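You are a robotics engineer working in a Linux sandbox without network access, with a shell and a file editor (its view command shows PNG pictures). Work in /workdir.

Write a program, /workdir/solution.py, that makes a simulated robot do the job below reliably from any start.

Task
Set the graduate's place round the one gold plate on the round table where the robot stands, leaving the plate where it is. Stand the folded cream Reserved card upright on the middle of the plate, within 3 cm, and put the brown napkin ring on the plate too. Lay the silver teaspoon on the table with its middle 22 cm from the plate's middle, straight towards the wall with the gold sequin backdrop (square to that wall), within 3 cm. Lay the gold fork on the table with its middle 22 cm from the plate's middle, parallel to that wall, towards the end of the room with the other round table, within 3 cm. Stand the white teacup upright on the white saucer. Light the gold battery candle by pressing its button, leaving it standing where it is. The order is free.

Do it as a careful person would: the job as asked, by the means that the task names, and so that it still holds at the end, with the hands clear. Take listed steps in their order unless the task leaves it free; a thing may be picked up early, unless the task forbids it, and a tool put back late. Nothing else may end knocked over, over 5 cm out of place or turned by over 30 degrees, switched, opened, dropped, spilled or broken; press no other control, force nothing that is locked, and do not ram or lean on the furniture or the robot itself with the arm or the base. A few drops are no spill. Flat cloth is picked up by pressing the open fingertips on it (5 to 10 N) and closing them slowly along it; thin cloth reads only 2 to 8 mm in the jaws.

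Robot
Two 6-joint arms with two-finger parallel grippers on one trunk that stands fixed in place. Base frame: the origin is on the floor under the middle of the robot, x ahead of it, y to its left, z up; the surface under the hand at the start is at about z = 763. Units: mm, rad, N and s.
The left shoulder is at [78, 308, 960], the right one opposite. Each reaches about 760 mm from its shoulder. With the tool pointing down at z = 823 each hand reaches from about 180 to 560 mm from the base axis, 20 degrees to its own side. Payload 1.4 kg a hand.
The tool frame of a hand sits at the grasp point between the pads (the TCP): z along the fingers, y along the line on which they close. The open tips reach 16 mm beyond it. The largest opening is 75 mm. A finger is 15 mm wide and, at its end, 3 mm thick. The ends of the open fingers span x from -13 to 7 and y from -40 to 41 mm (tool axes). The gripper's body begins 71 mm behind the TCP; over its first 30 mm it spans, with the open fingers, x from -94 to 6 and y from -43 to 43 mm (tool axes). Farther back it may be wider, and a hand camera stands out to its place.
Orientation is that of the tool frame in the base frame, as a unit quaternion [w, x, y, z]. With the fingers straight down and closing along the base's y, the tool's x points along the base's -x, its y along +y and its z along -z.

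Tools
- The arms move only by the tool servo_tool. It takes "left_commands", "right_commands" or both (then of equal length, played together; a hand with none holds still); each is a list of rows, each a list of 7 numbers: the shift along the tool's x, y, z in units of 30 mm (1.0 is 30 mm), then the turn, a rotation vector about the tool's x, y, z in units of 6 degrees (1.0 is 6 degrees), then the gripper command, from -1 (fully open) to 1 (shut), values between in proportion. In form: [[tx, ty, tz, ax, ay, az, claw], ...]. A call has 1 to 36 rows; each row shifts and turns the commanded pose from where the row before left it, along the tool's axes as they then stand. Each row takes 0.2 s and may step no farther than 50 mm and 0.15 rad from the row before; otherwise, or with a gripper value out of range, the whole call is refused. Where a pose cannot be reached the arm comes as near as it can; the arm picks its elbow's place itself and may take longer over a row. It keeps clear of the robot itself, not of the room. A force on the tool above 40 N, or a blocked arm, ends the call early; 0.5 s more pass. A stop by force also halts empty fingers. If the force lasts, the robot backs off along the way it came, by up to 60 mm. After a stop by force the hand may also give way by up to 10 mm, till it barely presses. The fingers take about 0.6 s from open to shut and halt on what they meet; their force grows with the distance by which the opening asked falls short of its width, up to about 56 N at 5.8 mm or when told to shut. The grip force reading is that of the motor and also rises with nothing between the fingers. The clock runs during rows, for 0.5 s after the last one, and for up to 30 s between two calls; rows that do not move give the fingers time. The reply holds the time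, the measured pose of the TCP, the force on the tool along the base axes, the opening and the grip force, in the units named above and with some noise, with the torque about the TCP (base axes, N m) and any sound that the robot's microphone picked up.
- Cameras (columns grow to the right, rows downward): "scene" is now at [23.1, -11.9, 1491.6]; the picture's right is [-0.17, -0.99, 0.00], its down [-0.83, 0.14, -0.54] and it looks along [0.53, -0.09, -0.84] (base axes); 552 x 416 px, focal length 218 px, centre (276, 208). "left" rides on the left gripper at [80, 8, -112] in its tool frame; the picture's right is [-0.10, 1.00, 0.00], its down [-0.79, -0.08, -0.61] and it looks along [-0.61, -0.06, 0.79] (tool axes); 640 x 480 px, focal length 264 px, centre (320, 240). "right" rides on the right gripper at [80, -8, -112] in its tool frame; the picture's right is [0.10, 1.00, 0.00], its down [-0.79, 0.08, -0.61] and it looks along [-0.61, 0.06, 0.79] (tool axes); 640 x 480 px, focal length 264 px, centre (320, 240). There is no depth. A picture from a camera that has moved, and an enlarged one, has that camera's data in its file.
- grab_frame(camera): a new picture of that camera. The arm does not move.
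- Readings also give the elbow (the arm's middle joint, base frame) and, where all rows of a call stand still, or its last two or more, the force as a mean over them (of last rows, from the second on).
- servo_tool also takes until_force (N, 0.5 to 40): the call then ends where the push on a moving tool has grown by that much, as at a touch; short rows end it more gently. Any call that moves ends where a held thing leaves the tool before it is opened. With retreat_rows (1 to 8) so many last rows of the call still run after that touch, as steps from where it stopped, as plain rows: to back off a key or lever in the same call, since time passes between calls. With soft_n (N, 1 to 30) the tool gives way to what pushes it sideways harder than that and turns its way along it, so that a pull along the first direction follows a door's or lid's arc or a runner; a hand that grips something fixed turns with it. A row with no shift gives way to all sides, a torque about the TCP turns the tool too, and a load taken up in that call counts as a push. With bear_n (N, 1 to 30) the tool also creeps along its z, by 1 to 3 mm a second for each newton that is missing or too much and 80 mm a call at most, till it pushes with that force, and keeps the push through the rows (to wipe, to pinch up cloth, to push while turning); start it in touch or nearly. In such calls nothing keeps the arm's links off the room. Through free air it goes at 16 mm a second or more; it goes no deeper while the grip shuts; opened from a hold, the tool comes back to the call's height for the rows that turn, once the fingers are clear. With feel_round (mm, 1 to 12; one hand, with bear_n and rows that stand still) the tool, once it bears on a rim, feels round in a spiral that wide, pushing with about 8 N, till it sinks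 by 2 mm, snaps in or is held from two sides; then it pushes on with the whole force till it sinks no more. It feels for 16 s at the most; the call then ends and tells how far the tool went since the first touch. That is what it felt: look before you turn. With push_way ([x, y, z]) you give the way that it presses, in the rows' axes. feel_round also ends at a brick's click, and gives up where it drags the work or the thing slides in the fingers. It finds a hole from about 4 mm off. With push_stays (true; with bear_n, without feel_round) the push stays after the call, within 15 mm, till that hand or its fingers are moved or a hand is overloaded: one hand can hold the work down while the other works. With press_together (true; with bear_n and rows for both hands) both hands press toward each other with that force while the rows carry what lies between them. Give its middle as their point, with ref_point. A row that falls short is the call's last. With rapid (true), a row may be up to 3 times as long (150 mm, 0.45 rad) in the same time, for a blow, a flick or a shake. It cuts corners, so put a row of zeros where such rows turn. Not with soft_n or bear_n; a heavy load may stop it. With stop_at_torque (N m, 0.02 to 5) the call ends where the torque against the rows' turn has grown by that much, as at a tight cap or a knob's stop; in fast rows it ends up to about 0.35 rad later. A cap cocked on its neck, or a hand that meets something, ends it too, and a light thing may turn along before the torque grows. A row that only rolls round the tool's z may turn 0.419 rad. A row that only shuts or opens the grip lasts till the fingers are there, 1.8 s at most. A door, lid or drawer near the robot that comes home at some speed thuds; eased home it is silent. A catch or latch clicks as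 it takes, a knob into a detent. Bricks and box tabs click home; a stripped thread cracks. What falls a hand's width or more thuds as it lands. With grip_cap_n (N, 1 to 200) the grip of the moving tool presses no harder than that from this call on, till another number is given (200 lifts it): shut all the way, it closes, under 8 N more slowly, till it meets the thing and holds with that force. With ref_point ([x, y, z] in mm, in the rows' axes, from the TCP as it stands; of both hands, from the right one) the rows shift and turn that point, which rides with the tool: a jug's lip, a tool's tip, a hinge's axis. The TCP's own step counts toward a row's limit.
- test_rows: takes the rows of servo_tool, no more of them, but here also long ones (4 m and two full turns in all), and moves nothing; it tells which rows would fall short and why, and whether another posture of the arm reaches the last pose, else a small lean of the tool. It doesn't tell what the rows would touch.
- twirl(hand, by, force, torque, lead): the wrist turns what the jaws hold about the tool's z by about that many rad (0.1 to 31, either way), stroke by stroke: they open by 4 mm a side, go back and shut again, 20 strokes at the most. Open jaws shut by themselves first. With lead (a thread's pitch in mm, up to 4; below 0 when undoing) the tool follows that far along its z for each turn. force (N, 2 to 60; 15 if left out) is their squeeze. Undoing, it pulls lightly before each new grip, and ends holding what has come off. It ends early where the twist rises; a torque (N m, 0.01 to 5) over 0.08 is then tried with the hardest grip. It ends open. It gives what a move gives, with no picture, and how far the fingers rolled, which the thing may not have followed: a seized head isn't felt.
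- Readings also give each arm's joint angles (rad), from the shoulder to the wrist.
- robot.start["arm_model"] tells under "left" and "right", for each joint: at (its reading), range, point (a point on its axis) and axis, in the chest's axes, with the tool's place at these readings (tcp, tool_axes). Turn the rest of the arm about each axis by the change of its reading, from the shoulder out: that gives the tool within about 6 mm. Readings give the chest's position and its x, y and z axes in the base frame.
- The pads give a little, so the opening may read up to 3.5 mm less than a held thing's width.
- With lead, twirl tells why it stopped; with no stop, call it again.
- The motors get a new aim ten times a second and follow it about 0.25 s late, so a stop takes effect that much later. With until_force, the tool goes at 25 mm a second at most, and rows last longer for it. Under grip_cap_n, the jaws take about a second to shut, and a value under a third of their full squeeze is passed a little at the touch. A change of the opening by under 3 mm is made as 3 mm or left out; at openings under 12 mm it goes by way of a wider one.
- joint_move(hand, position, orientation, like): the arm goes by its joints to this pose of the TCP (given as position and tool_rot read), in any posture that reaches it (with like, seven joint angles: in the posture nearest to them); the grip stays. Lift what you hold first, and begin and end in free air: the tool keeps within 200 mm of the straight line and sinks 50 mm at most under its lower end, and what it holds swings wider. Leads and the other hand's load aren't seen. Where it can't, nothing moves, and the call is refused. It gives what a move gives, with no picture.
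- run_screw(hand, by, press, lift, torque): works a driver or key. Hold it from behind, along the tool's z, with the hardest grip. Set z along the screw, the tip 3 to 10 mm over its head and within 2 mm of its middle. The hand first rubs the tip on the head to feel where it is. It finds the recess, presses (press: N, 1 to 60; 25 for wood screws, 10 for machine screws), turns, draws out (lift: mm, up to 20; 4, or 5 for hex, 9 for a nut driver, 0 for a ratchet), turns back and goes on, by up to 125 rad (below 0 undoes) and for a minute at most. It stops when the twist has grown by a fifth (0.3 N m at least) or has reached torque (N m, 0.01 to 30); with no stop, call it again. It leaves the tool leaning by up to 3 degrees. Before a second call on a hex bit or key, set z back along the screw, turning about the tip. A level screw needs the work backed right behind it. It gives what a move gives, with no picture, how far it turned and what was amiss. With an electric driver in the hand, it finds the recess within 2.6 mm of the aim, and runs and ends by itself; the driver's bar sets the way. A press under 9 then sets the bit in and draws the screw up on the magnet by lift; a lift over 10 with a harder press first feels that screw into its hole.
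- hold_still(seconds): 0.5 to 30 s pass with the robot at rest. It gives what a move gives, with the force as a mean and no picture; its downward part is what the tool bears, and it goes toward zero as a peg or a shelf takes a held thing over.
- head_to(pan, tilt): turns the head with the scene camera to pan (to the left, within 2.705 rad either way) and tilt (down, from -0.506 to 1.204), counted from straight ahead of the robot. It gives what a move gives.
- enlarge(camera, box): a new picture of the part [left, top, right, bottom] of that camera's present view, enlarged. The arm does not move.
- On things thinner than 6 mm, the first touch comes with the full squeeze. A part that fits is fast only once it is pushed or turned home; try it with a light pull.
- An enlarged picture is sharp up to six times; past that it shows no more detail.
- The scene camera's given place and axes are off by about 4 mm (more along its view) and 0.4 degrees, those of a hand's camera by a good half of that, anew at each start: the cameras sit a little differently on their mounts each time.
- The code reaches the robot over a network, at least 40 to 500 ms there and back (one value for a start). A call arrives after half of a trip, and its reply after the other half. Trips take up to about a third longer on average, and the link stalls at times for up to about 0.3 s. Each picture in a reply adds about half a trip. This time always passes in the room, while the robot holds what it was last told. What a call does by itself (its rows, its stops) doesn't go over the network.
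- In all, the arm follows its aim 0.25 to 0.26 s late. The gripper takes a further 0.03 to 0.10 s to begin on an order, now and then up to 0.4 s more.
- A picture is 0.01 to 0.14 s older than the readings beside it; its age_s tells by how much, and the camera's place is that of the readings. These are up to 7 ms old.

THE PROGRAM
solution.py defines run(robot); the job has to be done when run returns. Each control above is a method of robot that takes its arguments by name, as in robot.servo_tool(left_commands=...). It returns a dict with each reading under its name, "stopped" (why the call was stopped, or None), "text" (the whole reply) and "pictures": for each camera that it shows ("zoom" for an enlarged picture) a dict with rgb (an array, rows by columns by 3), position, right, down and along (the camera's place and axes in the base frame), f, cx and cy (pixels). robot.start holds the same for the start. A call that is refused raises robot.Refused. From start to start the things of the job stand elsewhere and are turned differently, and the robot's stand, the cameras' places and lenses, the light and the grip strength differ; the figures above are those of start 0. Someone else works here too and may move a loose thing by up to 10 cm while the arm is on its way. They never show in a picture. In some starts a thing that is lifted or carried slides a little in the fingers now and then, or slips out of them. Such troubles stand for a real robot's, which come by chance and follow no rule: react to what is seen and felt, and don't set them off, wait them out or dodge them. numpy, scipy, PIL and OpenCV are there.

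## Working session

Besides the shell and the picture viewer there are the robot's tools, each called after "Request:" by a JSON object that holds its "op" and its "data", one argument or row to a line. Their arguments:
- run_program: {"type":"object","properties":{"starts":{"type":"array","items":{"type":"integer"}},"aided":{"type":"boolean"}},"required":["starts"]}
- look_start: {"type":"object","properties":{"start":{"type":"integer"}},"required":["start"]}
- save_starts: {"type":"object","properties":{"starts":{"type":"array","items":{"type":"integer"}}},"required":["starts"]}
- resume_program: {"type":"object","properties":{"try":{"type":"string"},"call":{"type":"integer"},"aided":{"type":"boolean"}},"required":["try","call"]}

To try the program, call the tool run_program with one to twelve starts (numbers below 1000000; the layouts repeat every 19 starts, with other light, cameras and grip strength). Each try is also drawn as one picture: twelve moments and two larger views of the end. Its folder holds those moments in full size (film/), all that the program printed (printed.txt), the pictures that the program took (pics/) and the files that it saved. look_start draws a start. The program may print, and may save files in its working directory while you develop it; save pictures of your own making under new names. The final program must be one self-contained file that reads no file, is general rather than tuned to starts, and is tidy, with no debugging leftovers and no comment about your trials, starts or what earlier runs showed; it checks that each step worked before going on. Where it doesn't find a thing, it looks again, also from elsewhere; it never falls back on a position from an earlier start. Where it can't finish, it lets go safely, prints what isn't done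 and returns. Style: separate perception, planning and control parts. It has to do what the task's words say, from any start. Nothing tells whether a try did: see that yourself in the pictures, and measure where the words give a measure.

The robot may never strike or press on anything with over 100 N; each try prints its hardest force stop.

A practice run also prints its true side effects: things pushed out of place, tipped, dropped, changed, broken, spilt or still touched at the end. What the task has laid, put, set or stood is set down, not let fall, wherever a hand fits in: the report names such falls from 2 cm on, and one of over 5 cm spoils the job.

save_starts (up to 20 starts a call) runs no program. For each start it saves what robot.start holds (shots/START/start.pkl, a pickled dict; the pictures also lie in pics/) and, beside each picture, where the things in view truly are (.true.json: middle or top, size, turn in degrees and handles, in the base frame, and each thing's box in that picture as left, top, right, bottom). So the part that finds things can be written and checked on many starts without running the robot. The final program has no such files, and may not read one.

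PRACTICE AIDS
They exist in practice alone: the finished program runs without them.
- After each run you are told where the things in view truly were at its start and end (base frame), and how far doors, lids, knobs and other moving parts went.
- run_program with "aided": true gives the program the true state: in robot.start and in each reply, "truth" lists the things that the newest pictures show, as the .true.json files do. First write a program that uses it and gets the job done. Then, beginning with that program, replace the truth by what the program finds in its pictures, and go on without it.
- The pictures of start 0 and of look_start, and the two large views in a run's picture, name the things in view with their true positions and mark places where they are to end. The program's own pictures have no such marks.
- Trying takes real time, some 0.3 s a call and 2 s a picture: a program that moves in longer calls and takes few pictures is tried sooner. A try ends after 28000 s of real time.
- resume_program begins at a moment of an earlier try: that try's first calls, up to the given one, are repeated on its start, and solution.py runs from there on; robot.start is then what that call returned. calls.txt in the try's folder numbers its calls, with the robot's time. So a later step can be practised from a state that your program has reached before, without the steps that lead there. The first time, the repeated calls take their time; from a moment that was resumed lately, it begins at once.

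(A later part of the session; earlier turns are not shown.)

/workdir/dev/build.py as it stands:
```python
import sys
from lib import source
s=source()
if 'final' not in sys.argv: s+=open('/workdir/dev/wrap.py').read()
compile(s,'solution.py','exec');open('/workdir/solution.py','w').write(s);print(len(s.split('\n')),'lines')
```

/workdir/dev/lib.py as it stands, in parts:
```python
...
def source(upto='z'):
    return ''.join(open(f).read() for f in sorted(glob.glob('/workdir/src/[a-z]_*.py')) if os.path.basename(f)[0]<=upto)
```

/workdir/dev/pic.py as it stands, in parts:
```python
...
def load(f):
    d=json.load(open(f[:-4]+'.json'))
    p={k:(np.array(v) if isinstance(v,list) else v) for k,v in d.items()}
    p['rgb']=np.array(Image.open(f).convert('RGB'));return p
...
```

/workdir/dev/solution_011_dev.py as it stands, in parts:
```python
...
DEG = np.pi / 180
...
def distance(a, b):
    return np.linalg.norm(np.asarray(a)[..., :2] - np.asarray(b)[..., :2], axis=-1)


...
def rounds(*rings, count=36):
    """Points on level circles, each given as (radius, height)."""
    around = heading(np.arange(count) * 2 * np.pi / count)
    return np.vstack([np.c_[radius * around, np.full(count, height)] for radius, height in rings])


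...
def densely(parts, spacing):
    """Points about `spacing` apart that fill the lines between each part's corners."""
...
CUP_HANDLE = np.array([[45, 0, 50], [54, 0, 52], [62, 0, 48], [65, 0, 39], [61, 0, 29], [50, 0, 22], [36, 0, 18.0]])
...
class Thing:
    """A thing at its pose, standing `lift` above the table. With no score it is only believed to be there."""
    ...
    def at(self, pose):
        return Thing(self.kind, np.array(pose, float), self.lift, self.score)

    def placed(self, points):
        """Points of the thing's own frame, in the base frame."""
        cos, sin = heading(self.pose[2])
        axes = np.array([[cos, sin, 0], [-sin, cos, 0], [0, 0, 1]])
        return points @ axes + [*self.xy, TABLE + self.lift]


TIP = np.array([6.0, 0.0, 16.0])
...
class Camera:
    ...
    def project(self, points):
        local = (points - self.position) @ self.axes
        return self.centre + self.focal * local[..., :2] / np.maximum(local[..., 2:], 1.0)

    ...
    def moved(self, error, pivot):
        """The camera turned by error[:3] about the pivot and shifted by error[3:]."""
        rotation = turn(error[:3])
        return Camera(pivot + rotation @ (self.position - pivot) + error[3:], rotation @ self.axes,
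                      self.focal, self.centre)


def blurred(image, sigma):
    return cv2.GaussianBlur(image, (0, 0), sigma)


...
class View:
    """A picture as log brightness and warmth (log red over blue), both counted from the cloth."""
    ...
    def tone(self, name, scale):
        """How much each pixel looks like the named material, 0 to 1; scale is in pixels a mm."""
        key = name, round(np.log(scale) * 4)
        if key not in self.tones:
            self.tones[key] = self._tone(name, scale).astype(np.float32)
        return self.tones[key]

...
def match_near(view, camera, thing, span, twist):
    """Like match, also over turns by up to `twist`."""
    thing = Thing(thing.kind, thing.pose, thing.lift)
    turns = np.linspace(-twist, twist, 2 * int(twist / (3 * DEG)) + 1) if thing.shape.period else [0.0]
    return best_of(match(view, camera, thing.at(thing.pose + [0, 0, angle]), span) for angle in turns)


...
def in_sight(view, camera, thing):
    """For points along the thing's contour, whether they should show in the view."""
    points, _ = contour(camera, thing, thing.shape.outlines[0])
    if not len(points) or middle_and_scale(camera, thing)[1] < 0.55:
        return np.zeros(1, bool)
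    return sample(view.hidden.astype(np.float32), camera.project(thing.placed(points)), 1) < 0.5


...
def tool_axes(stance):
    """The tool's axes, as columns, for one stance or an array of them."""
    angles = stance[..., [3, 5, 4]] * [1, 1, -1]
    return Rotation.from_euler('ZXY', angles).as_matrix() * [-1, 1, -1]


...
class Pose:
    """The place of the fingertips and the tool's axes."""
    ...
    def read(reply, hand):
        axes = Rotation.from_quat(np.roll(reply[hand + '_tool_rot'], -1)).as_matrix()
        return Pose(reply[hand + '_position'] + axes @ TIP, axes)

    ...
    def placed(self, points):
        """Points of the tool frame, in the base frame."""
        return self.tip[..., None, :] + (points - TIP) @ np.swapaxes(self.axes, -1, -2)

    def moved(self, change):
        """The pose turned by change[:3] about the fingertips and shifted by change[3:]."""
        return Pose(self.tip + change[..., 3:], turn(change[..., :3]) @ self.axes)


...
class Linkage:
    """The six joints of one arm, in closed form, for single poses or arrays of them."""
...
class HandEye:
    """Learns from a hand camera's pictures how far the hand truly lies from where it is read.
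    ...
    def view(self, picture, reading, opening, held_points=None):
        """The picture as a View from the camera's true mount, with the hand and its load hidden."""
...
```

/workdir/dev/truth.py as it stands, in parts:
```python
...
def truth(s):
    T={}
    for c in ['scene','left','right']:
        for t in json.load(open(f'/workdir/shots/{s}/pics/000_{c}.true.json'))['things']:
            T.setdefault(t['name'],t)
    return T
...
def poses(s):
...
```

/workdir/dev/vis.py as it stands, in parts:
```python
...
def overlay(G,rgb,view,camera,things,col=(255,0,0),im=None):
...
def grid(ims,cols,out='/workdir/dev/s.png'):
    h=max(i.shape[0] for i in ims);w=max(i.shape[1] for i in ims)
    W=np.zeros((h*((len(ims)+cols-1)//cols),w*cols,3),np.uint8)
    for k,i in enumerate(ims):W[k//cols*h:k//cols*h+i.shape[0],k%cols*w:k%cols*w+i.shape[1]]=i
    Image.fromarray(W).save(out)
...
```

```bash
cd /workdir/dev; cat lib.py vis.py sheet.py truth.py t_plan.py; cp /workdir/solution.py /workdir/dev/solution_011_dev.py; python3 build.py final; cp /workdir/solution.py /workdir/dev/solution_011_final.py
```

```text
import glob,sys,pickle,time,os
def source(upto='z'):
    return ''.join(open(f).read() for f in sorted(glob.glob('/workdir/src/[a-z]_*.py')) if os.path.basename(f)[0]<=upto)
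import numpy as np,cv2
from PIL import Image
def overlay(G,rgb,view,camera,things,col=(255,0,0),im=None):
    if im is None:
        im=rgb.copy();im[view.hidden]=im[view.hidden]//2+np.array([0,0,60],np.uint8)
    for t in things:
        for o in t.shape.outlines:
            p,_=G['contour'](camera,t,o)
            for u in camera.project(t.placed(p)):
                if 0<=u[0]<im.shape[1] and 0<=u[1]<im.shape[0]: im[int(u[1]),int(u[0])]=col
    return im
def grid(ims,cols,out='/workdir/dev/s.png'):
    h=max(i.shape[0] for i in ims);w=max(i.shape[1] for i in ims)
    W=np.zeros((h*((len(ims)+cols-1)//cols),w*cols,3),np.uint8)
    for k,i in enumerate(ims):W[k//cols*h:k//cols*h+i.shape[0],k%cols*w:k%cols*w+i.shape[1]]=i
    Image.fromarray(W).save(out)
def plots(panels,W=1900,H=170,out='/workdir/dev/s.png'):
    ims=[]
    for series,lim in panels:
        im=np.full((H,W,3),255,np.uint8);n=len(series[0])
        for v in np.linspace(-lim,lim,5):y=int(H/2-v/lim*(H/2-8));cv2.line(im,(0,y),(W,y),(200,200,200));cv2.putText(im,'%g'%v,(0,y+4),0,.35,(0,0,0))
        for s,c in zip(series,((0,0,255),(255,0,0),(0,160,0))):
            p=np.c_[30+np.arange(n)*(W-40)/n,H/2-np.clip(s,-lim,lim)/lim*(H/2-8)].astype(np.int32)
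            if c[1]==0:cv2.polylines(im,[p],False,c,1,cv2.LINE_AA)
            for u in p:cv2.circle(im,tuple(u.tolist()),2,c,-1)
        im[-1]=0;ims.append(im)
    Image.fromarray(np.vstack(ims)).save(out)
import sys
from PIL import Image, ImageDraw
def sheet(files,out,cols=3,w=None):
    ims=[Image.open(f).convert('RGB') for f in files]
    w=w or ims[0].width
    ims=[m.resize((w,round(m.height*w/m.width)),Image.LANCZOS) for m in ims]
    h=max(m.height for m in ims)
    W=Image.new('RGB',(w*cols,h*((len(ims)+cols-1)//cols)))
    for i,m in enumerate(ims):
        ImageDraw.Draw(m).text((3,3),'/'.join(files[i].split('/')[-3::2]),fill=(255,0,0))
        W.paste(m,((i%cols)*w,(i//cols)*h))
    W.save(out)
if __name__=='__main__':
    sheet(sys.argv[3:],'/workdir/dev/s.png',int(sys.argv[1]),int(sys.argv[2]))
import json,pickle,glob,numpy as np
def truth(s):
    T={}
    for c in ['scene','left','right']:
        for t in json.load(open(f'/workdir/shots/{s}/pics/000_{c}.true.json'))['things']:
            T.setdefault(t['name'],t)
    return T
def start(s): return pickle.load(open(f'/workdir/shots/{s}/start.pkl','rb'))
if __name__=='__main__':
  for s in range(19):
    T=truth(s); d=start(s)
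    print('==',s,d['head pan, tilt'],d['left_position'],d['right_position'],d['chest position'], [round(p['f']) for p in d['pictures'].values()])
    for n in sorted(T):
        t=T[n]; print('   ',n,t.get('centre',t.get('top')),t.get('size'),t.get('yaw'),t.get('tilt'),t.get('handles',''))
SAUCER={5:(664,-530),10:(667,-445),13:(674,-549),14:(661,-445)}
def poses(s):
    T=truth(s);o={}
    for k,n in(('plate','charger plate'),('candle','battery candle'),('card','table card'),('ring','napkin ring'),('fork','fork'),('spoon','teaspoon'),('cup','teacup'),('saucer','saucer')):
        if k=='saucer' and s in SAUCER: o[k]=np.array([*SAUCER[s],0.]);continue
        if n not in T: continue
        t=T[n];a=np.radians(t['yaw']);c=np.array(t['centre'][:2])
        if k=='cup': c=c-13*np.array([np.cos(a),np.sin(a)])
        o[k]=np.r_[c,a]
    return o
from lib import *
exec(source('g'))
from truth import poses
np.set_printoptions(precision=0,suppress=True,linewidth=220)
K={"L":HandEye(Linkage(1)),"R":HandEye(Linkage(-1))}
for s in map(int,sys.argv[1:]):
    P=poses(s)
    if 'saucer' not in P:P['saucer']=np.array([660,-500,0.])
    P['candle'][2]=np.pi
    T={k:Thing(k,v) for k,v in P.items()};print('==',s)
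    for kind in('ring','card','fork','spoon','cup'):
        t0=time.time();g=goal_of(kind,T,(-45*DEG,45*DEG));obs=[t for k,t in T.items() if k!=kind]
        res=[Thing('card',np.r_[T['plate'].xy,-45*DEG],4)] if kind=='ring' else []
        pl={h:plan_move(k,T[kind],g,obs,res) for h,k in K.items()};pl={h:p for h,p in pl.items() if p}
        if not pl:print('  ',kind,'NONE');continue
        h=min(pl,key=lambda h:pl[h].cost);p=pl[h];k=K[h]
        a,b=stances_at(T[kind].pose,p.hold,0),stances_at(p.pose,p.hold,g.lift)
        c,r=carry_route(k,kind,p.hold,a,b,obs)
        f=lambda x:x*[1,1,1,57.3,57.3,57.3]
        print(f'   {kind} {h} cost {p.cost:.1f}',f(a)[[0,1,3,4]],f(b)[[0,1,3]],'margin %.2f %.2f'%(k.margin(a),k.margin(b)),'room %.0f %.0f'%(hand_clearance(a,GRIPS[kind].opening,obs),hand_clearance(b,GRIPS[kind].opening,obs)),'route %.1f lift %.0f'%(c,r[0,2]-p.hold[2]-TABLE),r[1,:2],'%.1fs'%(time.time()-t0))
        T[kind]=Thing(kind,p.pose,g.lift)
    print('   button',[(round(c,1),f(x)[3:5]) for c,x in(button_stance(k,T['candle']) for k in K.values())])
1387 lines
```

```bash
cd /workdir/dev; cat > showlook.py <<'EOF'
# showlook.py RUN n n n ... : overlays of hand looks (green: before, red: after)
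from lib import *
exec(source('h'))
import vis
run=sys.argv[1];recs,pics=pickle.load(open(f'/workdir/runs/{run}/looks.pkl','rb'))
def pic(n):
    p=dict(pics[n]);p['rgb']=cv2.imdecode(p['png'],1);return p
ims=[]
for n in map(int,sys.argv[2:]):
    p=pic(n);r=[r for r in recs if r['n']==n]
    if not r: ims.append(p['rgb']);continue
    r=r[0];eye=HandEye(Linkage(1 if r['hand']=='left' else -1));eye.mounts=[r['mount']]
    reading=Pose(r['tip'],r['axes']);v=eye.view(p,reading,min(r['opening'],73.9),r['held'])
    im=vis.overlay(globals(),p['rgb'],v,v.camera.moved(r['e0'],r['tip']),[Thing(*t) for t in r['things']],(0,255,0))
    im=vis.overlay(globals(),p['rgb'],v,v.camera.moved(r['e1'],r['tip']),[Thing(*t) for t in r['seen']],(255,0,0),im)
    cv2.putText(im,str(n),(4,470),0,.6,(255,255,0));ims.append(im)
vis.grid(ims,min(3,len(ims)) if len(ims)!=4 else 2)
EOF
python3 showlook.py 011_start19 201 210 219 222 181 172; grep -A40 "LIT 215" ../runs/011_start19/log.txt | cut -c1-200; grep -A22 "look 172" ../runs/011_start19/log.txt | cut -c1-200
```

```text
LIT 215 False
    216 open w 0.0
    217 r at [624. -99. 943.  30.  50.   0.] miss [-2.   1.3  1.7] lead [ 0.2  1.  -1.  -0.2] m 0.35 w 0.0
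   look 219 innov [-0.4 -0.4  0.  -0.3 -1.5  3. ] fork:0.36[-1.3  2.1] candle:0.34[-0.5  1.5]
    220 r at [625. -98. 895.  30.  50.  -0.] miss [-0.4  1.  -0.2] lead [ 0.1  0.9  0.1 -0.4] m 0.39 w 0.0
   look 222 innov [-0.2 -0.3  0.   0.9  0.3  0.7] plate:0.00[-0.6  0.1] fork:0.53[-0.4  0.4] candle:0.53[1.2 0.1]
    223 r at [627. -99. 873.  30.  50.   0.] miss [ 0.7 -0.5 -0.3] lead [-0.2  0.8  0.2 -0.3] m 0.40 w 0.0
    224 r at [625. -97. 867.  30.  50.   0.] miss [-1.   1.  -2.2] lead [ 0.1  0.7  0.  -0.2] m 0.41 w 0.0
    225 r at [ 627. -100.  862.   30.   50.   -0.] miss [ 0.8 -1.2 -0.3] lead [-0.2  0.8 -0.2  0.2] m 0.41 w 0.0
    226 r at [627. -97. 861.  30.  50.   0.] miss [0.7 1.  3.2] lead [ 0.1  1.   0.2 -0.1] m 0.41 w 0.0
    227 r at [630. -99. 861.  30.  51.  -0.] miss [ 3.3 -0.8  3.7] lead [-0.1  1.1  0.3  0.4] m 0.41 w 0.0
   SOUND 228 heard: click
    228 r at [628. -96. 859.  30.  51.  -0.] miss [1.7 2.  2.2] lead [0.2 1.1 0.3 1.7] m 0.42 w 0.0
   lower -> True [ 2.4  1.7 -0.3]
    230 r at [630. -98. 898.  30.  51.  -0.] miss [ 1.  -1.3 -2.5] lead [ 0.3 -0.8 -0.7  0.6] m 0.38 w 0.0
    231 r at [ 149. -548.  987.  -68.   15.   -0.] miss [-0.7  1.6  2.1] lead [-0.2 -0.4  0.3  0.2] m 0.42 w 0.0
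SURVEY 233 plate[ 427.6 -105.9    4.9] candle[ 646.2  -98.4 -178.9] saucer[ 641.8 -383.9   -2.3] card[ 434.8 -108.7  349.9] ring[441.9 -38.5 305.6] fork[584.2  48.1 319.5] cup[ 640.5 -388.9 -132. ] sp
LIT 234 True
real 451 s
   look 172 innov [-0.1  0.1  0.   0.7  0.   0.2] cup:0.35[-1.   0.1]
    173 r at [ 479. -615.  815.  -26.   30.   -4.] miss [-0.7 -1.2 -0.9] lead [-0.1  0.7  0.8 -1.1] m 0.41 w 36.1
    174 r at [ 480. -612.  808.  -26.   30.   -4.] miss [-0.3  1.5 -3. ] lead [ 0.2  0.9 -0.2 -0. ] m 0.43 w 36.1
    175 r at [ 480. -616.  804.  -26.   30.   -4.] miss [ 0.4 -2.3  0.3] lead [ 0.   0.6 -0.3 -0.6] m 0.42 w 36.1
   lower -> False [ 0.4 -2.3  0.4]
    176 shut w 5.2 29.1 [ 487.  -615.5  809.4  -25.1   31.2   -3.1]
    177 r at [ 481. -612.  838.  -25.   29.   -3.] miss [ -5.7   3.9 -11.9] lead [-0.1 -1.4 -0.9 -0.3] m 0.39 w 4.7
    178 r at [ 488. -616.  849.  -25.   31.   -3.] miss [ 1.  -0.4 -0.6] lead [-0.1 -1.7 -0.5 -1.2] m 0.39 w 4.7
    179 r at [ 621. -416.  855.  -30.   31.   -4.] miss [0.4 2.5 5.1] lead [ 0.1  0.4 -1.5  0.1] m 0.21 w 4.7
   look 181 innov [ 0.  0. -0.  0.  0. -0.] 
    182 r at [ 619. -420.  833.  -30.   30.   -4.] miss [-1.7 -0.9 -3.2] lead [-0.2  0.5 -1.3 -0.1] m 0.23 w 4.7
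    183 r at [ 624. -418.  825.  -30.   31.   -4.] miss [3.7 0.8 2.8] lead [ 0.   0.4 -0.6 -0. ] m 0.24 w 4.7
    184 r at [ 623. -421.  824.  -30.   30.   -4.] miss [ 3.1 -1.7  3.5] lead [-0.1  0.2  0.6 -0.2] m 0.23 w 4.7
    185 r at [ 624. -418.  824.  -30.   31.   -4.] miss [3.2 0.9 4.1] lead [ 0.1 -0.2  0.3  0.3] m 0.24 w 4.7
    186 r at [ 623. -420.  824.  -30.   30.   -4.] miss [ 2.2 -1.5  3.3] lead [-0.2  0.8  0.   0.8] m 0.24 w 4.7
    187 r at [ 623. -418.  823.  -30.   31.   -4.] miss [2.9 0.9 3.2] lead [0.1 0.9 1.2 0.2] m 0.24 w 4.7
    188 r at [ 622. -421.  822.  -30.   31.   -4.] miss [ 1.9 -2.   2.7] lead [-0.   1.1  1.2  0.5] m 0.24 w 4.7
    189 r at [ 622. -420.  821.  -30.   31.   -4.] miss [ 1.4 -1.   3.2] lead [0.4 1.7 0.6 1.9] m 0.25 w 4.7
   lower -> True [ 2.5  0.1 13.3]
    191 open w 27.8
    192 r at [ 625. -419.  872.  -30.   31.   -3.] miss [3.9 0.1 8.3] lead [ 0.2 -0.4 -0.5  0.4] m 0.19 w 27.8
    193 r at [ 151. -550.  986.  -68.   15.   -0.] miss [0.6 0.2 1.2] lead [-0.4 -0.4  0.3  0.3] m 0.42 w 27.8
   confirm 196 cup 0.43 [ 640.5 -389. ] -> (0.5, array([ 640.5, -388.9, -132. ]))
```

View /workdir/dev/s.png

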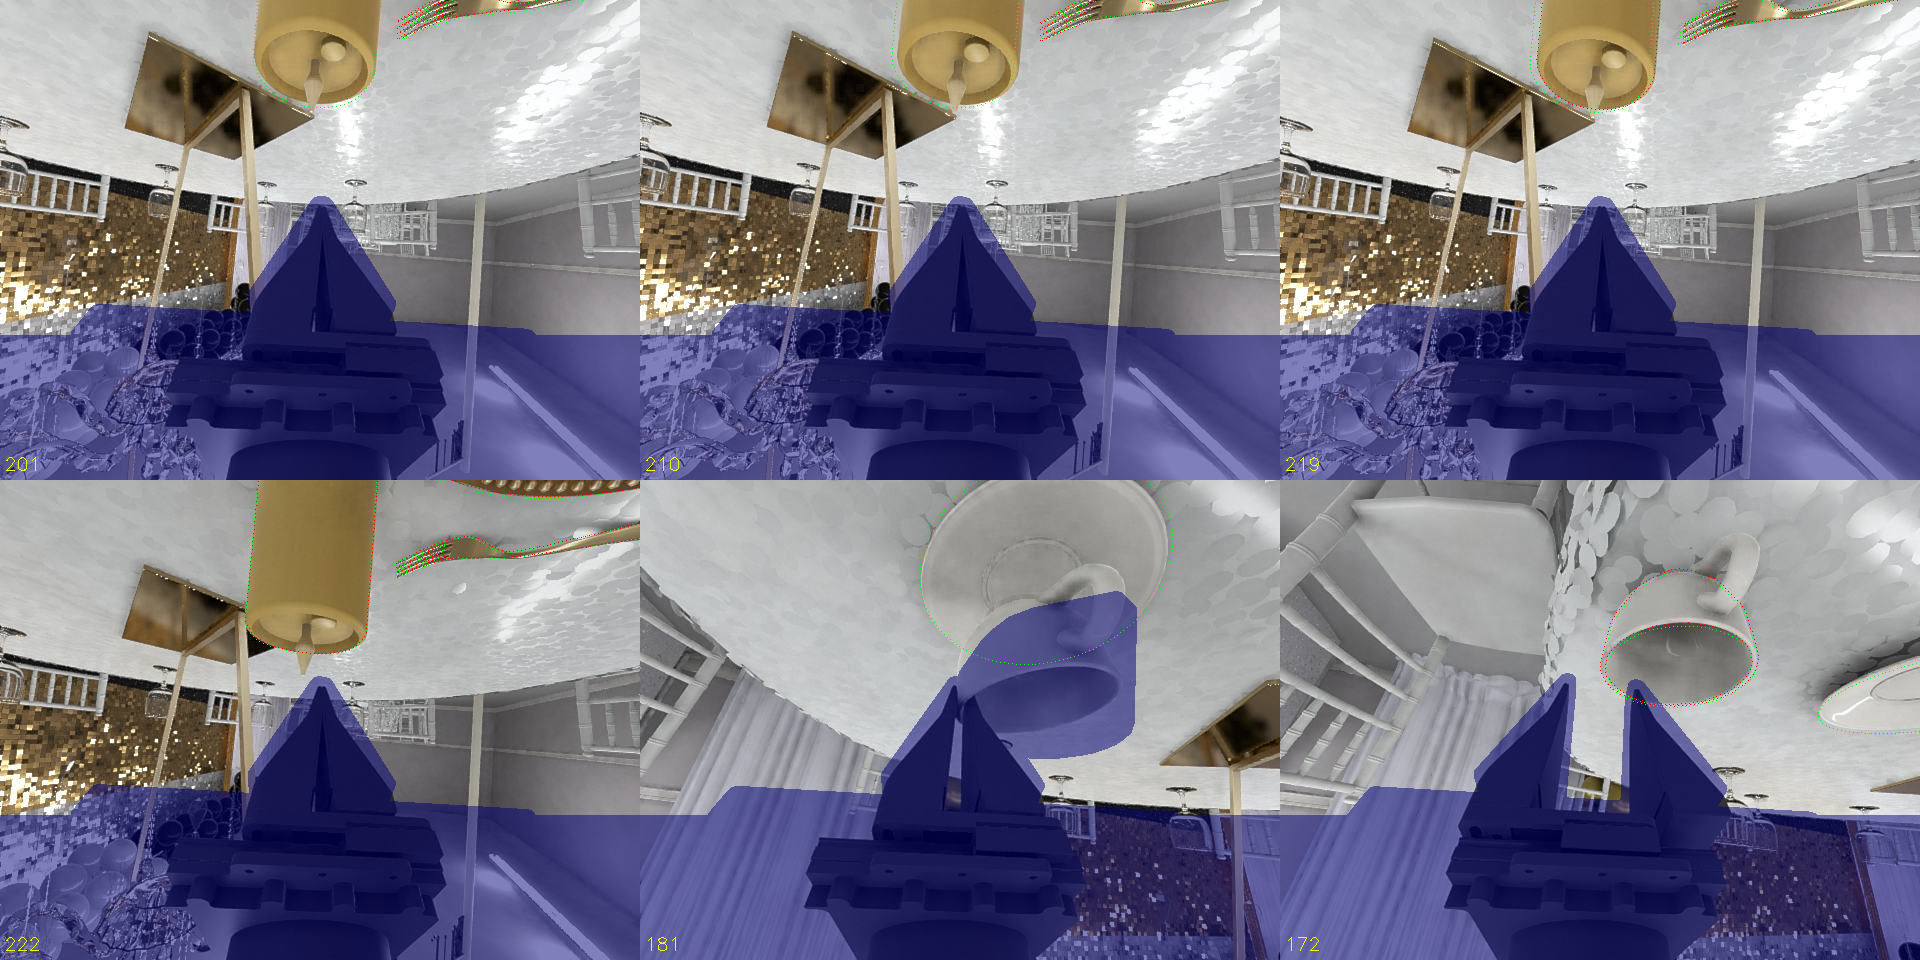

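```bash
cd /workdir/dev; cat > t_held.py <<'EOF'
from lib import *
exec(source('h'))
import vis,re
np.set_printoptions(precision=1,suppress=True,linewidth=200)
ims=[]
for run in sys.argv[1:]:
    recs,pics=pickle.load(open(f'/workdir/runs/{run}/looks.pkl','rb'))
    log=open(f'/workdir/runs/{run}/log.txt').read()
    m=[l for l in log.split('\n') if l.startswith('MOVE') and ' cup ' in l][-1]
    hold=np.array(re.findall(r'\[([^\]]*)\]',m)[0].split(),float)*[1,1,1,DEG,DEG,DEG]
    r=[r for r in recs if r['held'] is not None][-1]
    p=dict(pics[r['n']]);p['rgb']=cv2.imdecode(p['png'],1)
    eye=HandEye(Linkage(1 if r['hand']=='left' else -1));eye.mounts=[r['mount']]
    reading=Pose(r['tip'],r['axes']);v=eye.view(p,reading,r['opening'],None)
    pts=np.vstack([rounds((42.8,61),(40.5,37),(20,0),count=90),densely([CUP_HANDLE[i:i+2] for i in range(6)],2)])
    tool=(pts-hold[:3])@tool_axes(hold)+TIP
    k=3;im=cv2.resize(p['rgb'],None,fx=k,fy=k,interpolation=cv2.INTER_CUBIC)
    im=np.clip((im.astype(float)-70)*1.7,0,255).astype(np.uint8)
    px=v.camera.project(reading.placed(tool))*k
    for u in px:cv2.circle(im,tuple(u.astype(int).tolist()),1,(255,0,0),-1)
    c=px.mean(0).astype(int);x0=max(c[0]-400,0);y0=max(c[1]-380,0)
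    ims.append(im[y0:y0+640,x0:x0+800]);print(run,hold/[1,1,1,DEG,DEG,DEG],r['n'],x0,y0,[l for l in log.split('\n') if 'lower' in l][-2])
vis.grid(ims,2)
EOF
python3 t_held.py 011_start19 011_start20 011_start22 011_start32
```

```text
011_start19 [ -6.1  40.6  41.  190.   30.   -4. ] 181 812 207    lower -> True [ 2.5  0.1 13.3]
011_start20 [-40.7   5.   41.   80.   25.    4. ] 193 306 191    lower -> True [2.2 0.3 7.5]
011_start22 [-28.7  29.6  41.  230.   15.   -4. ] 184 810 218    lower -> True [ 0.5 -2.5  6.5]
011_start32 [-37.1  17.9  41.   70.   55.    4. ] 189 304 198    lower -> True [ 2.8 -3.1 12.9]
```

View /workdir/dev/s.png

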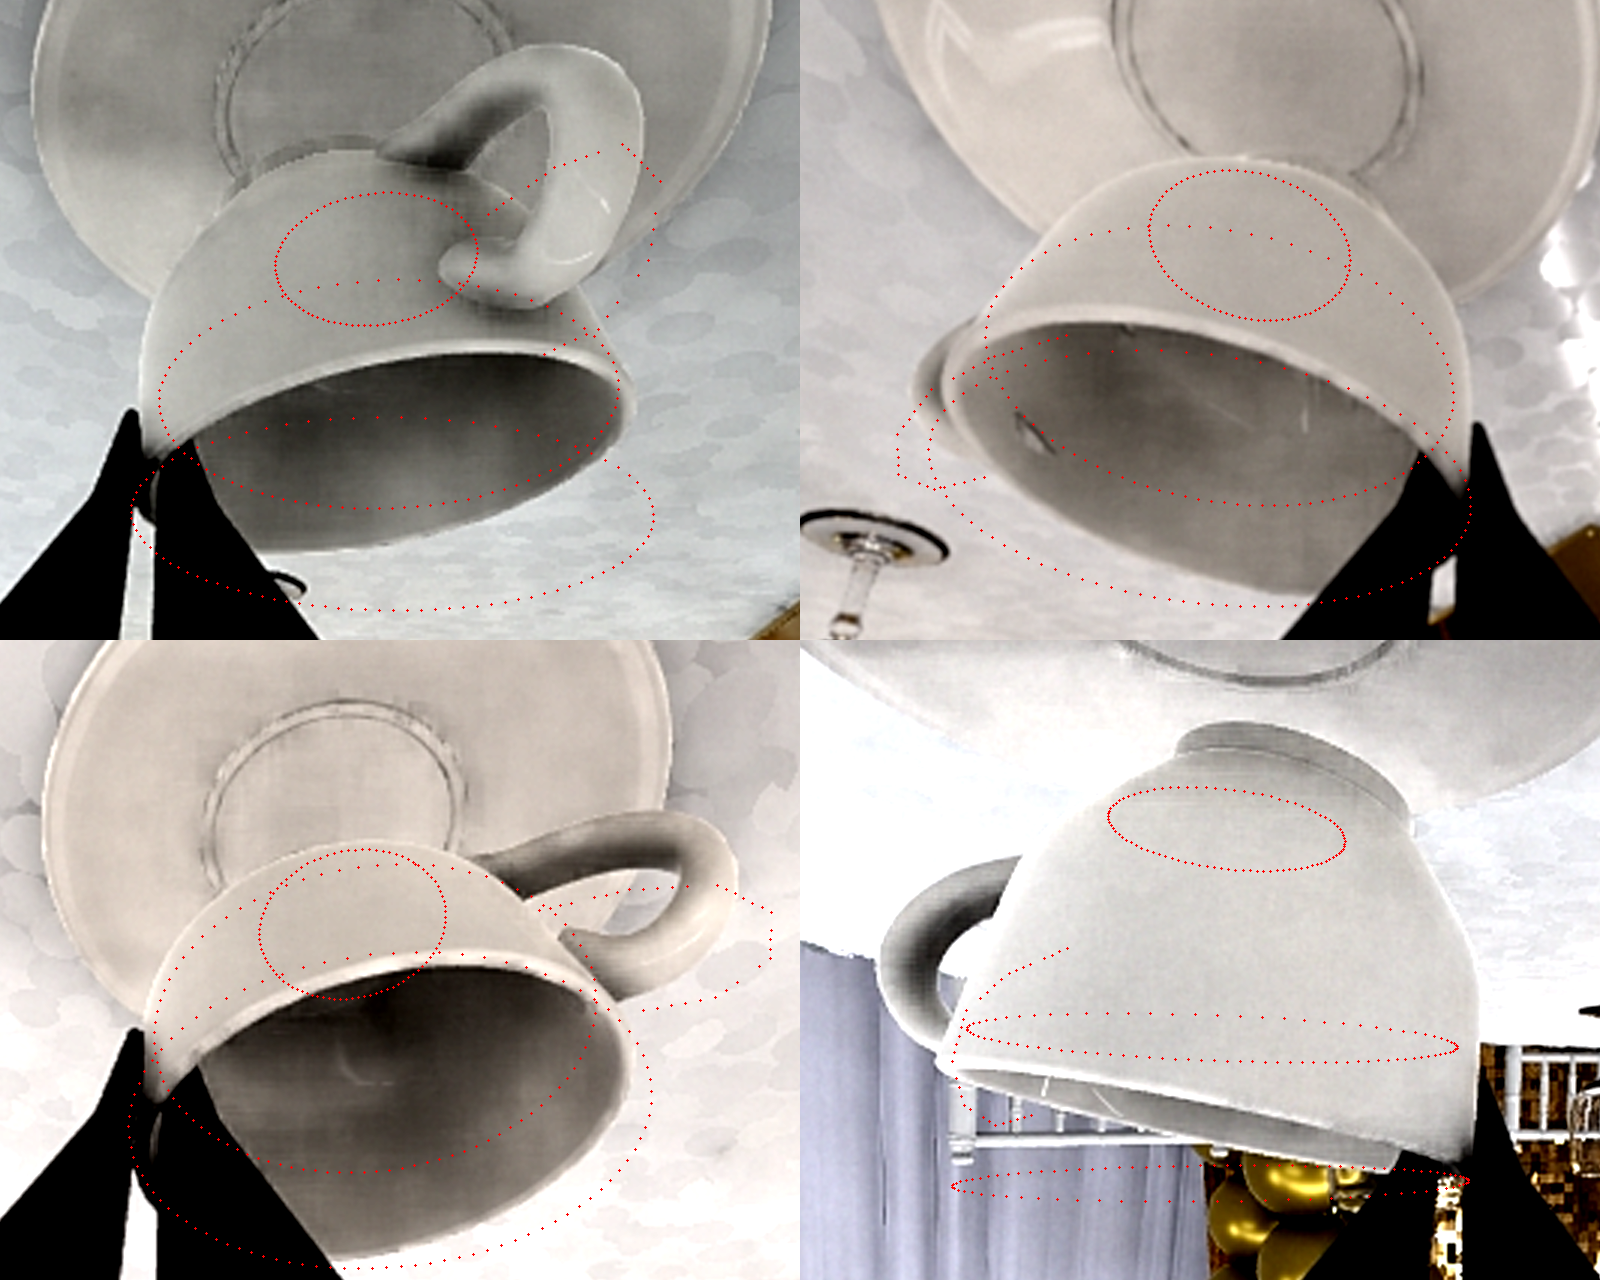

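```bash
cd /workdir/runs; for r in 011_start20 011_start22 011_start32; do awk '/^MOVE.* cup /{f=1} f' $r/log.txt | grep -B2 -A2 " shut " | cut -c1-170; echo; done; cat 011_start32/calls.txt | sed -n '185,190p' | cut -c1-200
```

```text
    187 r at [ 470. -586.  803.   12.   25.    5.] miss [-1.6  1.9 -0.8] lead [-0.1  0.9 -0.2  0.3] m 0.31 w 35.9
   lower -> False [-1.6  1.9 -0.8]
    188 shut w 3.7 30.4 [ 474.  -591.1  807.    12.5   25.4    3.1]
    189 r at [ 471. -588.  841.   12.   24.    4.] miss [-3.   3.  -9.3] lead [-0.1 -1.5 -0.6 -0.3] m 0.27 w 3.7
    190 r at [ 472. -591.  847.   12.   25.    4.] miss [-2.3  0.6 -3. ] lead [-0.1 -1.8  0.3 -1.3] m 0.27 w 3.7

    178 r at [ 421. -630.  803.  -61.   14.   -5.] miss [-2.   1.8 -1.7] lead [ 0.2  0.2  1.  -0.3] m 0.32 w 36.2
   lower -> False [-2.   1.8 -1.1]
    179 shut w 4.8 25.9 [ 425.7 -629.7  806.6  -60.6   15.5   -3.6]
    180 r at [ 421. -628.  840.  -61.   14.   -4.] miss [ -4.6   1.9 -10.1] lead [ 0.1 -1.7 -0.3  0. ] m 0.28 w 4.8
    181 r at [ 429. -631.  854.  -60.   16.   -3.] miss [ 2.9 -0.9  4.1] lead [ 0.2 -1.4 -0.  -0.5] m 0.28 w 4.6

    183 r at [ 536. -634.  803.  -19.   55.    4.] miss [-1.6 -0.3 -1.2] lead [-0.2  0.7 -0.1 -0.1] m 0.49 w 36.1
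   lower -> False [-1.6 -0.3 -1.2]
    184 shut w 5.9 30.0 [ 537.8 -640.3  807.4  -19.8   55.9    3.1]
    185 r at [ 533. -636.  833.  -20.   53.    4.] miss [ -5.1   4.  -17.3] lead [-0.1 -1.8 -0.5 -1.2] m 0.47 w 5.5
    186 r at [ 536. -639.  851.  -20.   56.    3.] miss [-1.7  1.   0.9] lead [-0.2 -1.5 -0.1 -2.4] m 0.47 w 5.5

185 289.4 s servo_tool
186 290.6 s servo_tool
187 293.3 s servo_tool
188 294.5 s hold_still
189 294.8 s grab_frame
190 296.1 s servo_tool
```

```bash
cd /workdir/dev; cat > t_support.py <<'EOF'
from lib import *
exec(source('h'))
np.set_printoptions(precision=2,suppress=True,linewidth=200)
for run in sys.argv[1:]:
    recs,pics=pickle.load(open(f'/workdir/runs/{run}/looks.pkl','rb'))
    r=[r for r in recs if r['held'] is not None][-1]
    p=dict(pics[r['n']]);p['rgb']=cv2.imdecode(p['png'],1)
    eye=HandEye(Linkage(1 if r['hand']=='left' else -1));eye.mounts=[r['mount']]
    reading=Pose(r['tip'],r['axes']);v=eye.view(p,reading,r['opening'],r['held'])
    cam=v.camera.moved(r['e0'],r['tip'])
    s=[Thing(*t) for t in r['things'] if t[0]=='saucer'][0]
    out=[]
    for d in [(0,0),(30,0),(-30,0),(0,30),(0,-30),(60,0),(-60,0),(0,60),(0,-60),(90,0),(0,90)]:
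        t=s.at(s.pose+[*d,0]);sh=in_sight(v,cam,t);b=match_near(v,cam,t,25,0)
        out.append(f'{d}: sh {sh.mean():.2f} sc {b.score:.2f} err {distance(b.xy,s.xy):.0f}')
    print(run,[t[0] for t in r['seen']],' | '.join(out))
EOF
python3 t_support.py 011_start19 011_start20 011_start22 011_start32
```

```text
011_start19 [] (0, 0): sh 0.51 sc 0.10 err 40 | (30, 0): sh 0.69 sc 0.03 err 23 | (-30, 0): sh 0.35 sc 0.06 err 53 | (0, 30): sh 0.46 sc 0.11 err 74 | (0, -30): sh 0.73 sc 0.12 err 61 | (60, 0): sh 0.62 sc 0.01 err 46 | (-60, 0): sh 0.27 sc 0.04 err 63 | (0, 60): sh 0.30 sc 0.07 err 115 | (0, -60): sh 0.77 sc 0.15 err 68 | (90, 0): sh 0.09 sc -0.01 err 55 | (0, 90): sh 0.22 sc 0.06 err 171
011_start20 ['plate', 'candle', 'saucer', 'spoon'] (0, 0): sh 0.47 sc 0.35 err 4 | (30, 0): sh 0.73 sc 0.27 err 10 | (-30, 0): sh 0.35 sc 0.14 err 21 | (0, 30): sh 0.57 sc 0.28 err 6 | (0, -30): sh 0.41 sc 0.23 err 12 | (60, 0): sh 0.64 sc 0.12 err 22 | (-60, 0): sh 0.26 sc 0.09 err 40 | (0, 60): sh 0.78 sc 0.11 err 22 | (0, -60): sh 0.32 sc 0.06 err 45 | (90, 0): sh 0.31 sc 0.05 err 49 | (0, 90): sh 0.81 sc 0.09 err 89
011_start22 ['saucer'] (0, 0): sh 0.67 sc 0.47 err 2 | (30, 0): sh 0.57 sc 0.48 err 14 | (-30, 0): sh 0.54 sc 0.38 err 24 | (0, 30): sh 0.46 sc 0.19 err 28 | (0, -30): sh 0.59 sc 0.22 err 9 | (60, 0): sh 0.53 sc 0.08 err 11 | (-60, 0): sh 0.49 sc 0.10 err 25 | (0, 60): sh 0.36 sc 0.12 err 23 | (0, -60): sh 0.52 sc 0.16 err 16 | (90, 0): sh 0.53 sc 0.08 err 72 | (0, 90): sh 0.23 sc 0.08 err 36
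011_start32 [] (0, 0): sh 0.42 sc 0.09 err 8 | (30, 0): sh 0.64 sc 0.15 err 59 | (-30, 0): sh 0.27 sc 0.05 err 98 | (0, 30): sh 0.41 sc 0.08 err 13 | (0, -30): sh 0.43 sc 0.09 err 134 | (60, 0): sh 0.79 sc 0.07 err 46 | (-60, 0): sh 0.19 sc 0.00 err 60 | (0, 60): sh 0.39 sc 0.16 err 119 | (0, -60): sh 0.43 sc 0.13 err 161 | (90, 0): sh 0.73 sc 0.05 err 79 | (0, 90): sh 0.30 sc 0.14 err 119
```

```bash
cd /workdir/dev; cat > t_tone.py <<'EOF'
from lib import *
exec(source('h'))
import vis
ims=[]
for a in sys.argv[1:]:
    run,n=a.split(':');n=int(n)
    recs,pics=pickle.load(open(f'/workdir/runs/{run}/looks.pkl','rb'))
    p=dict(pics[n]);p['rgb']=cv2.imdecode(p['png'],1)
    v=View(p);g=lambda x:np.repeat((np.clip(x,0,1)*255).astype(np.uint8)[:335,:,None],3,2)
    ims+=[p['rgb'][:335],g((blurred(v.warmth,1.2)+0.05)/0.15),g(v.tone('china',1.5))]
vis.grid(ims,3)
EOF
python3 t_tone.py 011_start19:181 011_start20:193 011_start22:184 011_start32:189
```

```text
(no output)
```

View /workdir/dev/s.png

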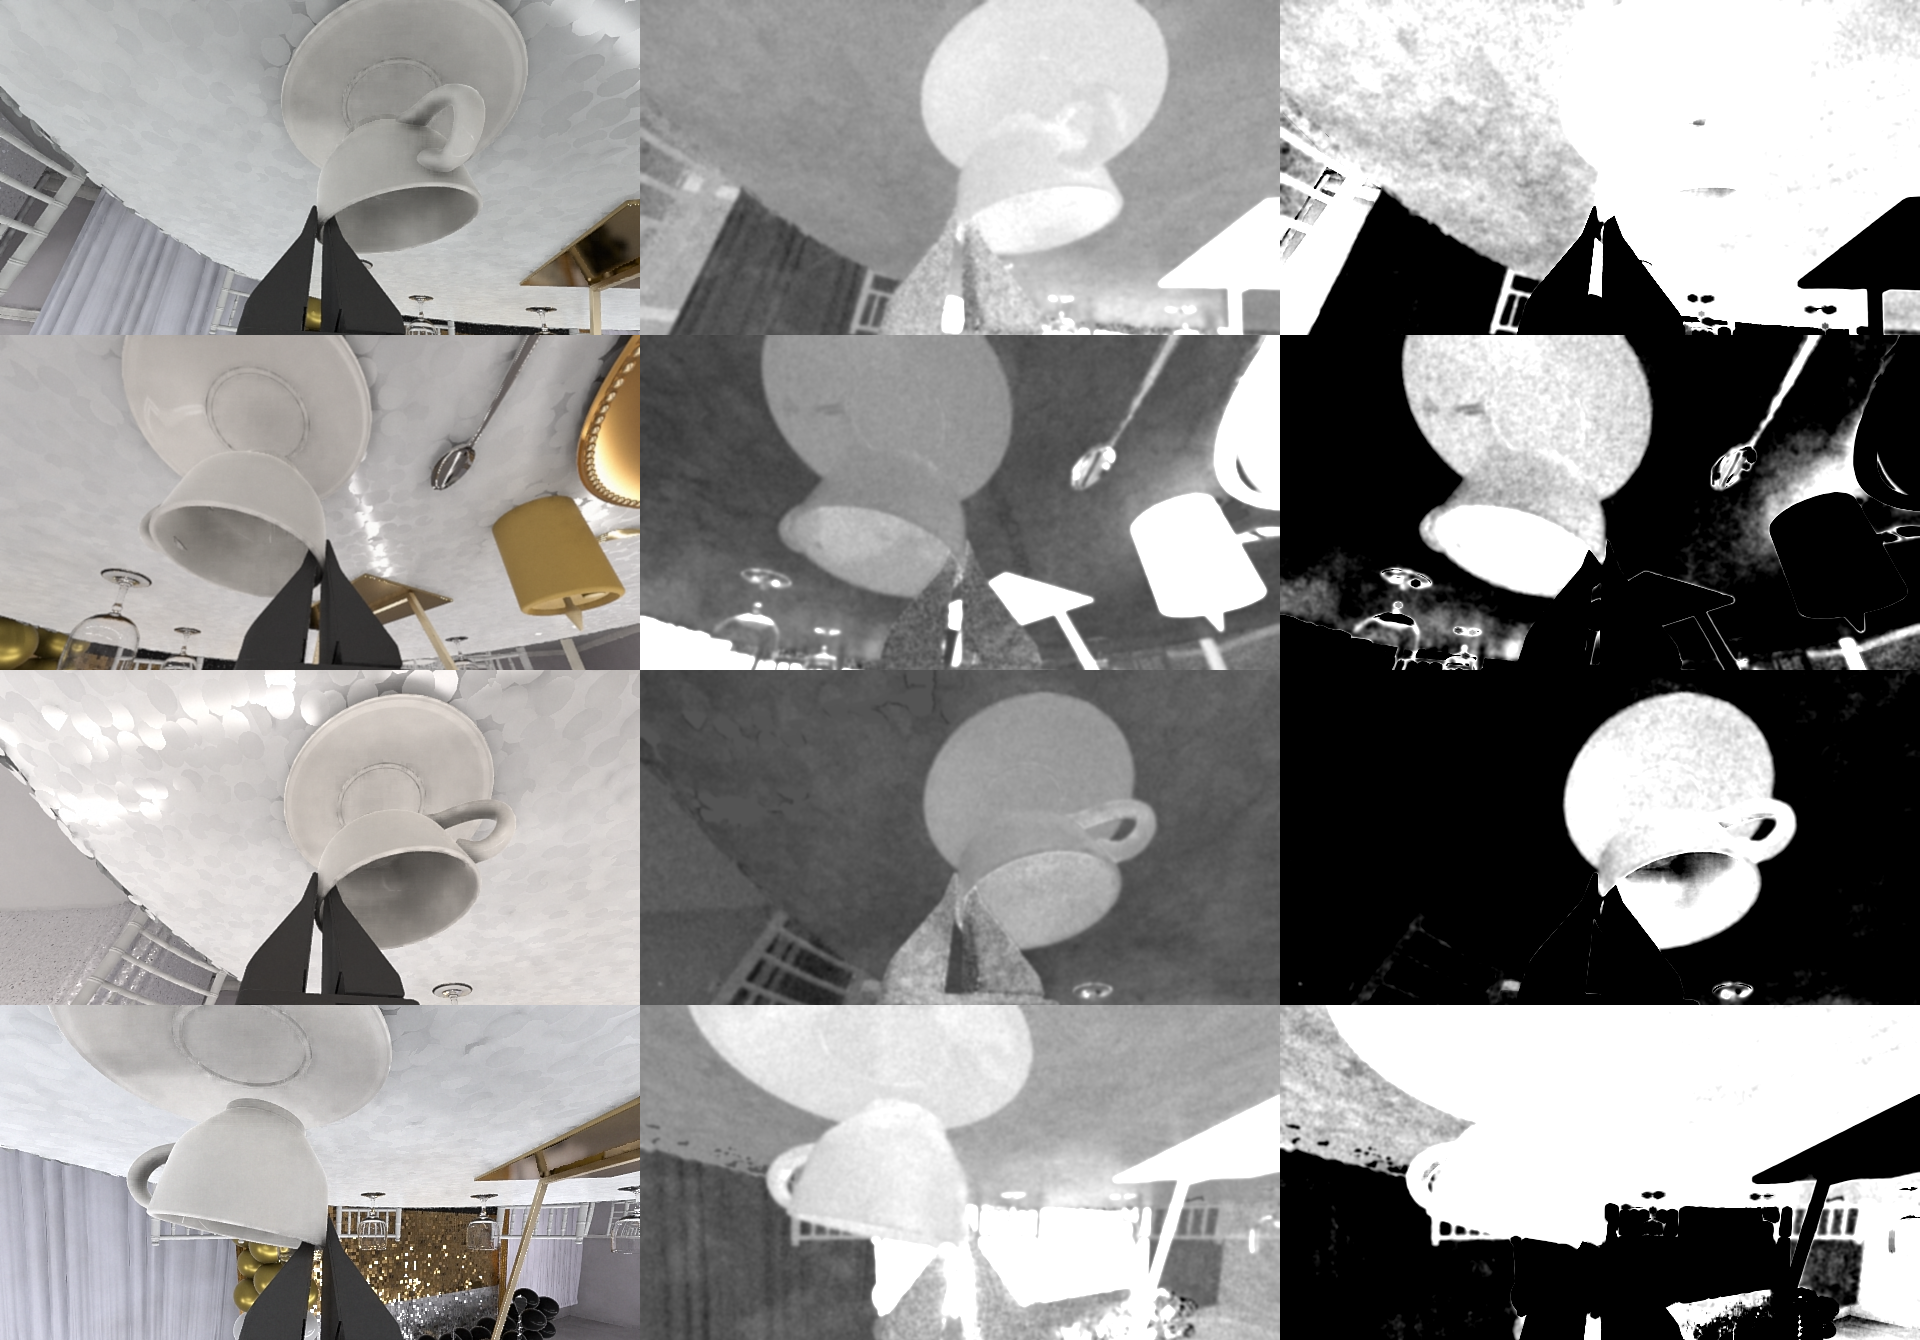

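```bash
cd /workdir/dev; python3 - <<'EOF'
from truth import *
np.set_printoptions(precision=0,suppress=True,linewidth=200)
T=truth(0);print([(n,t.get('centre',t.get('top')),t.get('size')) for n,t in T.items()])
for s in range(19):
    P=poses(s);T=truth(s)
    print(s,' '.join(f"{k}{P[k]*[1,1,57.3]}" for k in ('plate','card','ring','fork','spoon','cup','saucer','candle') if k in P).replace('. ',' ').replace('  ',' '))
EOF
```

```text
[('table card', [586.0, 103.0, 791.0], [90.0, 45.0, 56.0]), ('charger', [431.0, -106.0, 767.0], [166.0, 166.0]), ('teaspoon', [397.0, -424.0, 770.0], [140.0, 29.0, 14.0]), ('front round table', [1025.0, -106.0, 763.0], [1040.0, 1040.0]), ('fork', [478.0, 232.0, 771.0], [186.0, 25.0, 16.0]), ('napkin ring', [756.0, 261.0, 777.0], [46.0, 46.0, 28.0]), ('teacup', [495.0, -572.0, 794.0], [112.0, 86.0, 62.0]), ('gold candle button', [632.0, -99.0, 858.0], None), ('charger plate', [431.0, -106.0, 772.0], [332.0, 332.0, 18.0]), ('battery candle', [651.0, -99.0, 825.0], [75.0, 75.0, 124.0]), ('saucer', [647.0, -384.0, 773.0], [150.0, 148.0, 20.0])]
0 plate[ 431 -106 -135.] card[586 103  0.] ring[756 261 -43.] fork[478 232  0.] spoon[ 397 -424  0.] cup[ 506 -579 146.] saucer[ 647 -384 137.] candle[651 -99 -90.]
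1 plate[ 361 -177 -135.] card[488 45  0.] ring[633 156 -17.] fork[496 252  0.] spoon[ 346 -417  0.] cup[ 491 -635 -62.] saucer[ 590 -468 -35.] candle[ 580 -170 -90.]
2 plate[ 396 -141 -135.] card[523 56  0.] ring[612 185 73.] fork[496 278  0.] spoon[ 382 -382  0.] cup[ 462 -590 -116.] saucer[ 614 -409 -25.] candle[ 615 -134 -90.]
3 plate[ 361 -177 -135.] card[460 53  0.] ring[643 156  4.] fork[532 222  0.] spoon[ 306 -460  0.] cup[ 461 -605  71.] saucer[ 568 -419 152.] candle[ 580 -170 -90.]
4 plate[ 431 -106 -135.] card[568 87  0.] ring[ 663 202 -163.] fork[496 276  0.] spoon[ 417 -346  0.] cup[ 507 -548 172.] saucer[ 666 -397 146.] candle[651 -99 -90.]
5 plate[ 396 -212 -135.] card[516 55  0.] ring[665 158 -50.] fork[441 214  0.] spoon[ 355 -525  0.] cup[ 480 -648 -125.] saucer[ 664 -530  0.] candle[ 615 -205 -90.]
6 plate[ 396 -141 -135.] card[577 76  0.] ring[616 221  1.] fork[469 257  0.] spoon[ 382 -382  0.] cup[ 482 -614  -8.] saucer[ 643 -406 -40.] candle[ 615 -134 -90.]
7 plate[ 396 -141 -135.] card[474 78  0.] ring[624 188 115.] fork[467 324  0.] spoon[ 348 -440  0.] cup[ 503 -571 155.] candle[ 615 -134 -90.]
8 plate[ 361 -177 -135.] card[438 42  0.] ring[581 186 84.] fork[447 228  0.] spoon[ 346 -417  0.] cup[ 432 -625 -178.] saucer[ 616 -511 -43.] candle[ 580 -170 -90.]
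9 plate[ 361 -177 -135.] card[484 55  0.] ring[587 199 -79.] fork[416 259  0.] spoon[ 346 -417  0.] cup[ 417 -598 -37.] saucer[ 573 -444 -43.] candle[ 580 -170 -90.]
10 plate[ 431 -106 -135.] card[509 113  0.] ring[728 225 -73.] fork[554 307  0.] spoon[ 417 -346  0.] cup[ 515 -534 -149.] saucer[ 667 -445  0.] candle[651 -99 -90.]
11 plate[ 431 -106 -135.] card[538 120  0.] ring[684 202 -28.] fork[587 313  0.] spoon[ 417 -346  0.] cup[ 528 -562 140.] candle[651 -99 -90.]
12 plate[ 361 -177 -135.] card[438 42  0.] ring[555 111 -87.] fork[448 244  0.] spoon[ 346 -417  0.] cup[ 423 -616 -144.] candle[ 580 -170 -90.]
13 plate[ 396 -212 -135.] card[564  0  0.] ring[672 83 148.] fork[477 235  0.] spoon[ 382 -453  0.] cup[ 521 -666 -91.] saucer[ 674 -549  0.] candle[ 615 -205 -90.]
14 plate[ 431 -177 -135.] card[539 83  0.] ring[699 110 -7.] fork[461 245  0.] spoon[ 374 -456  0.] cup[ 476 -608 -88.] saucer[ 661 -445  0.] candle[ 651 -170 -90.]
15 plate[ 431 -106 -135.] card[605 108  0.] ring[718 245 -54.] fork[507 275  0.] spoon[ 392 -421  0.] cup[ 516 -556 -135.] candle[651 -99 -90.]
16 plate[ 396 -141 -135.] card[566 91  0.] ring[ 660 187 -151.] fork[437 233  0.] spoon[ 382 -382  0.] cup[ 415 -548  -5.] saucer[ 562 -424 127.] candle[ 615 -134 -90.]
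17 plate[ 396 -141 -135.] card[534 46  0.] ring[ 689 159 -122.] fork[433 233  0.] spoon[ 382 -382  0.] cup[ 433 -550 -174.] saucer[ 591 -397 -38.] candle[ 615 -134 -90.]
18 plate[ 396 -141 -135.] card[554 71  0.] ring[626 146 -62.] fork[437 253  0.] spoon[ 369 -468  0.] cup[ 480 -603 -126.] saucer[ 622 -481  34.] candle[ 615 -134 -90.]
```

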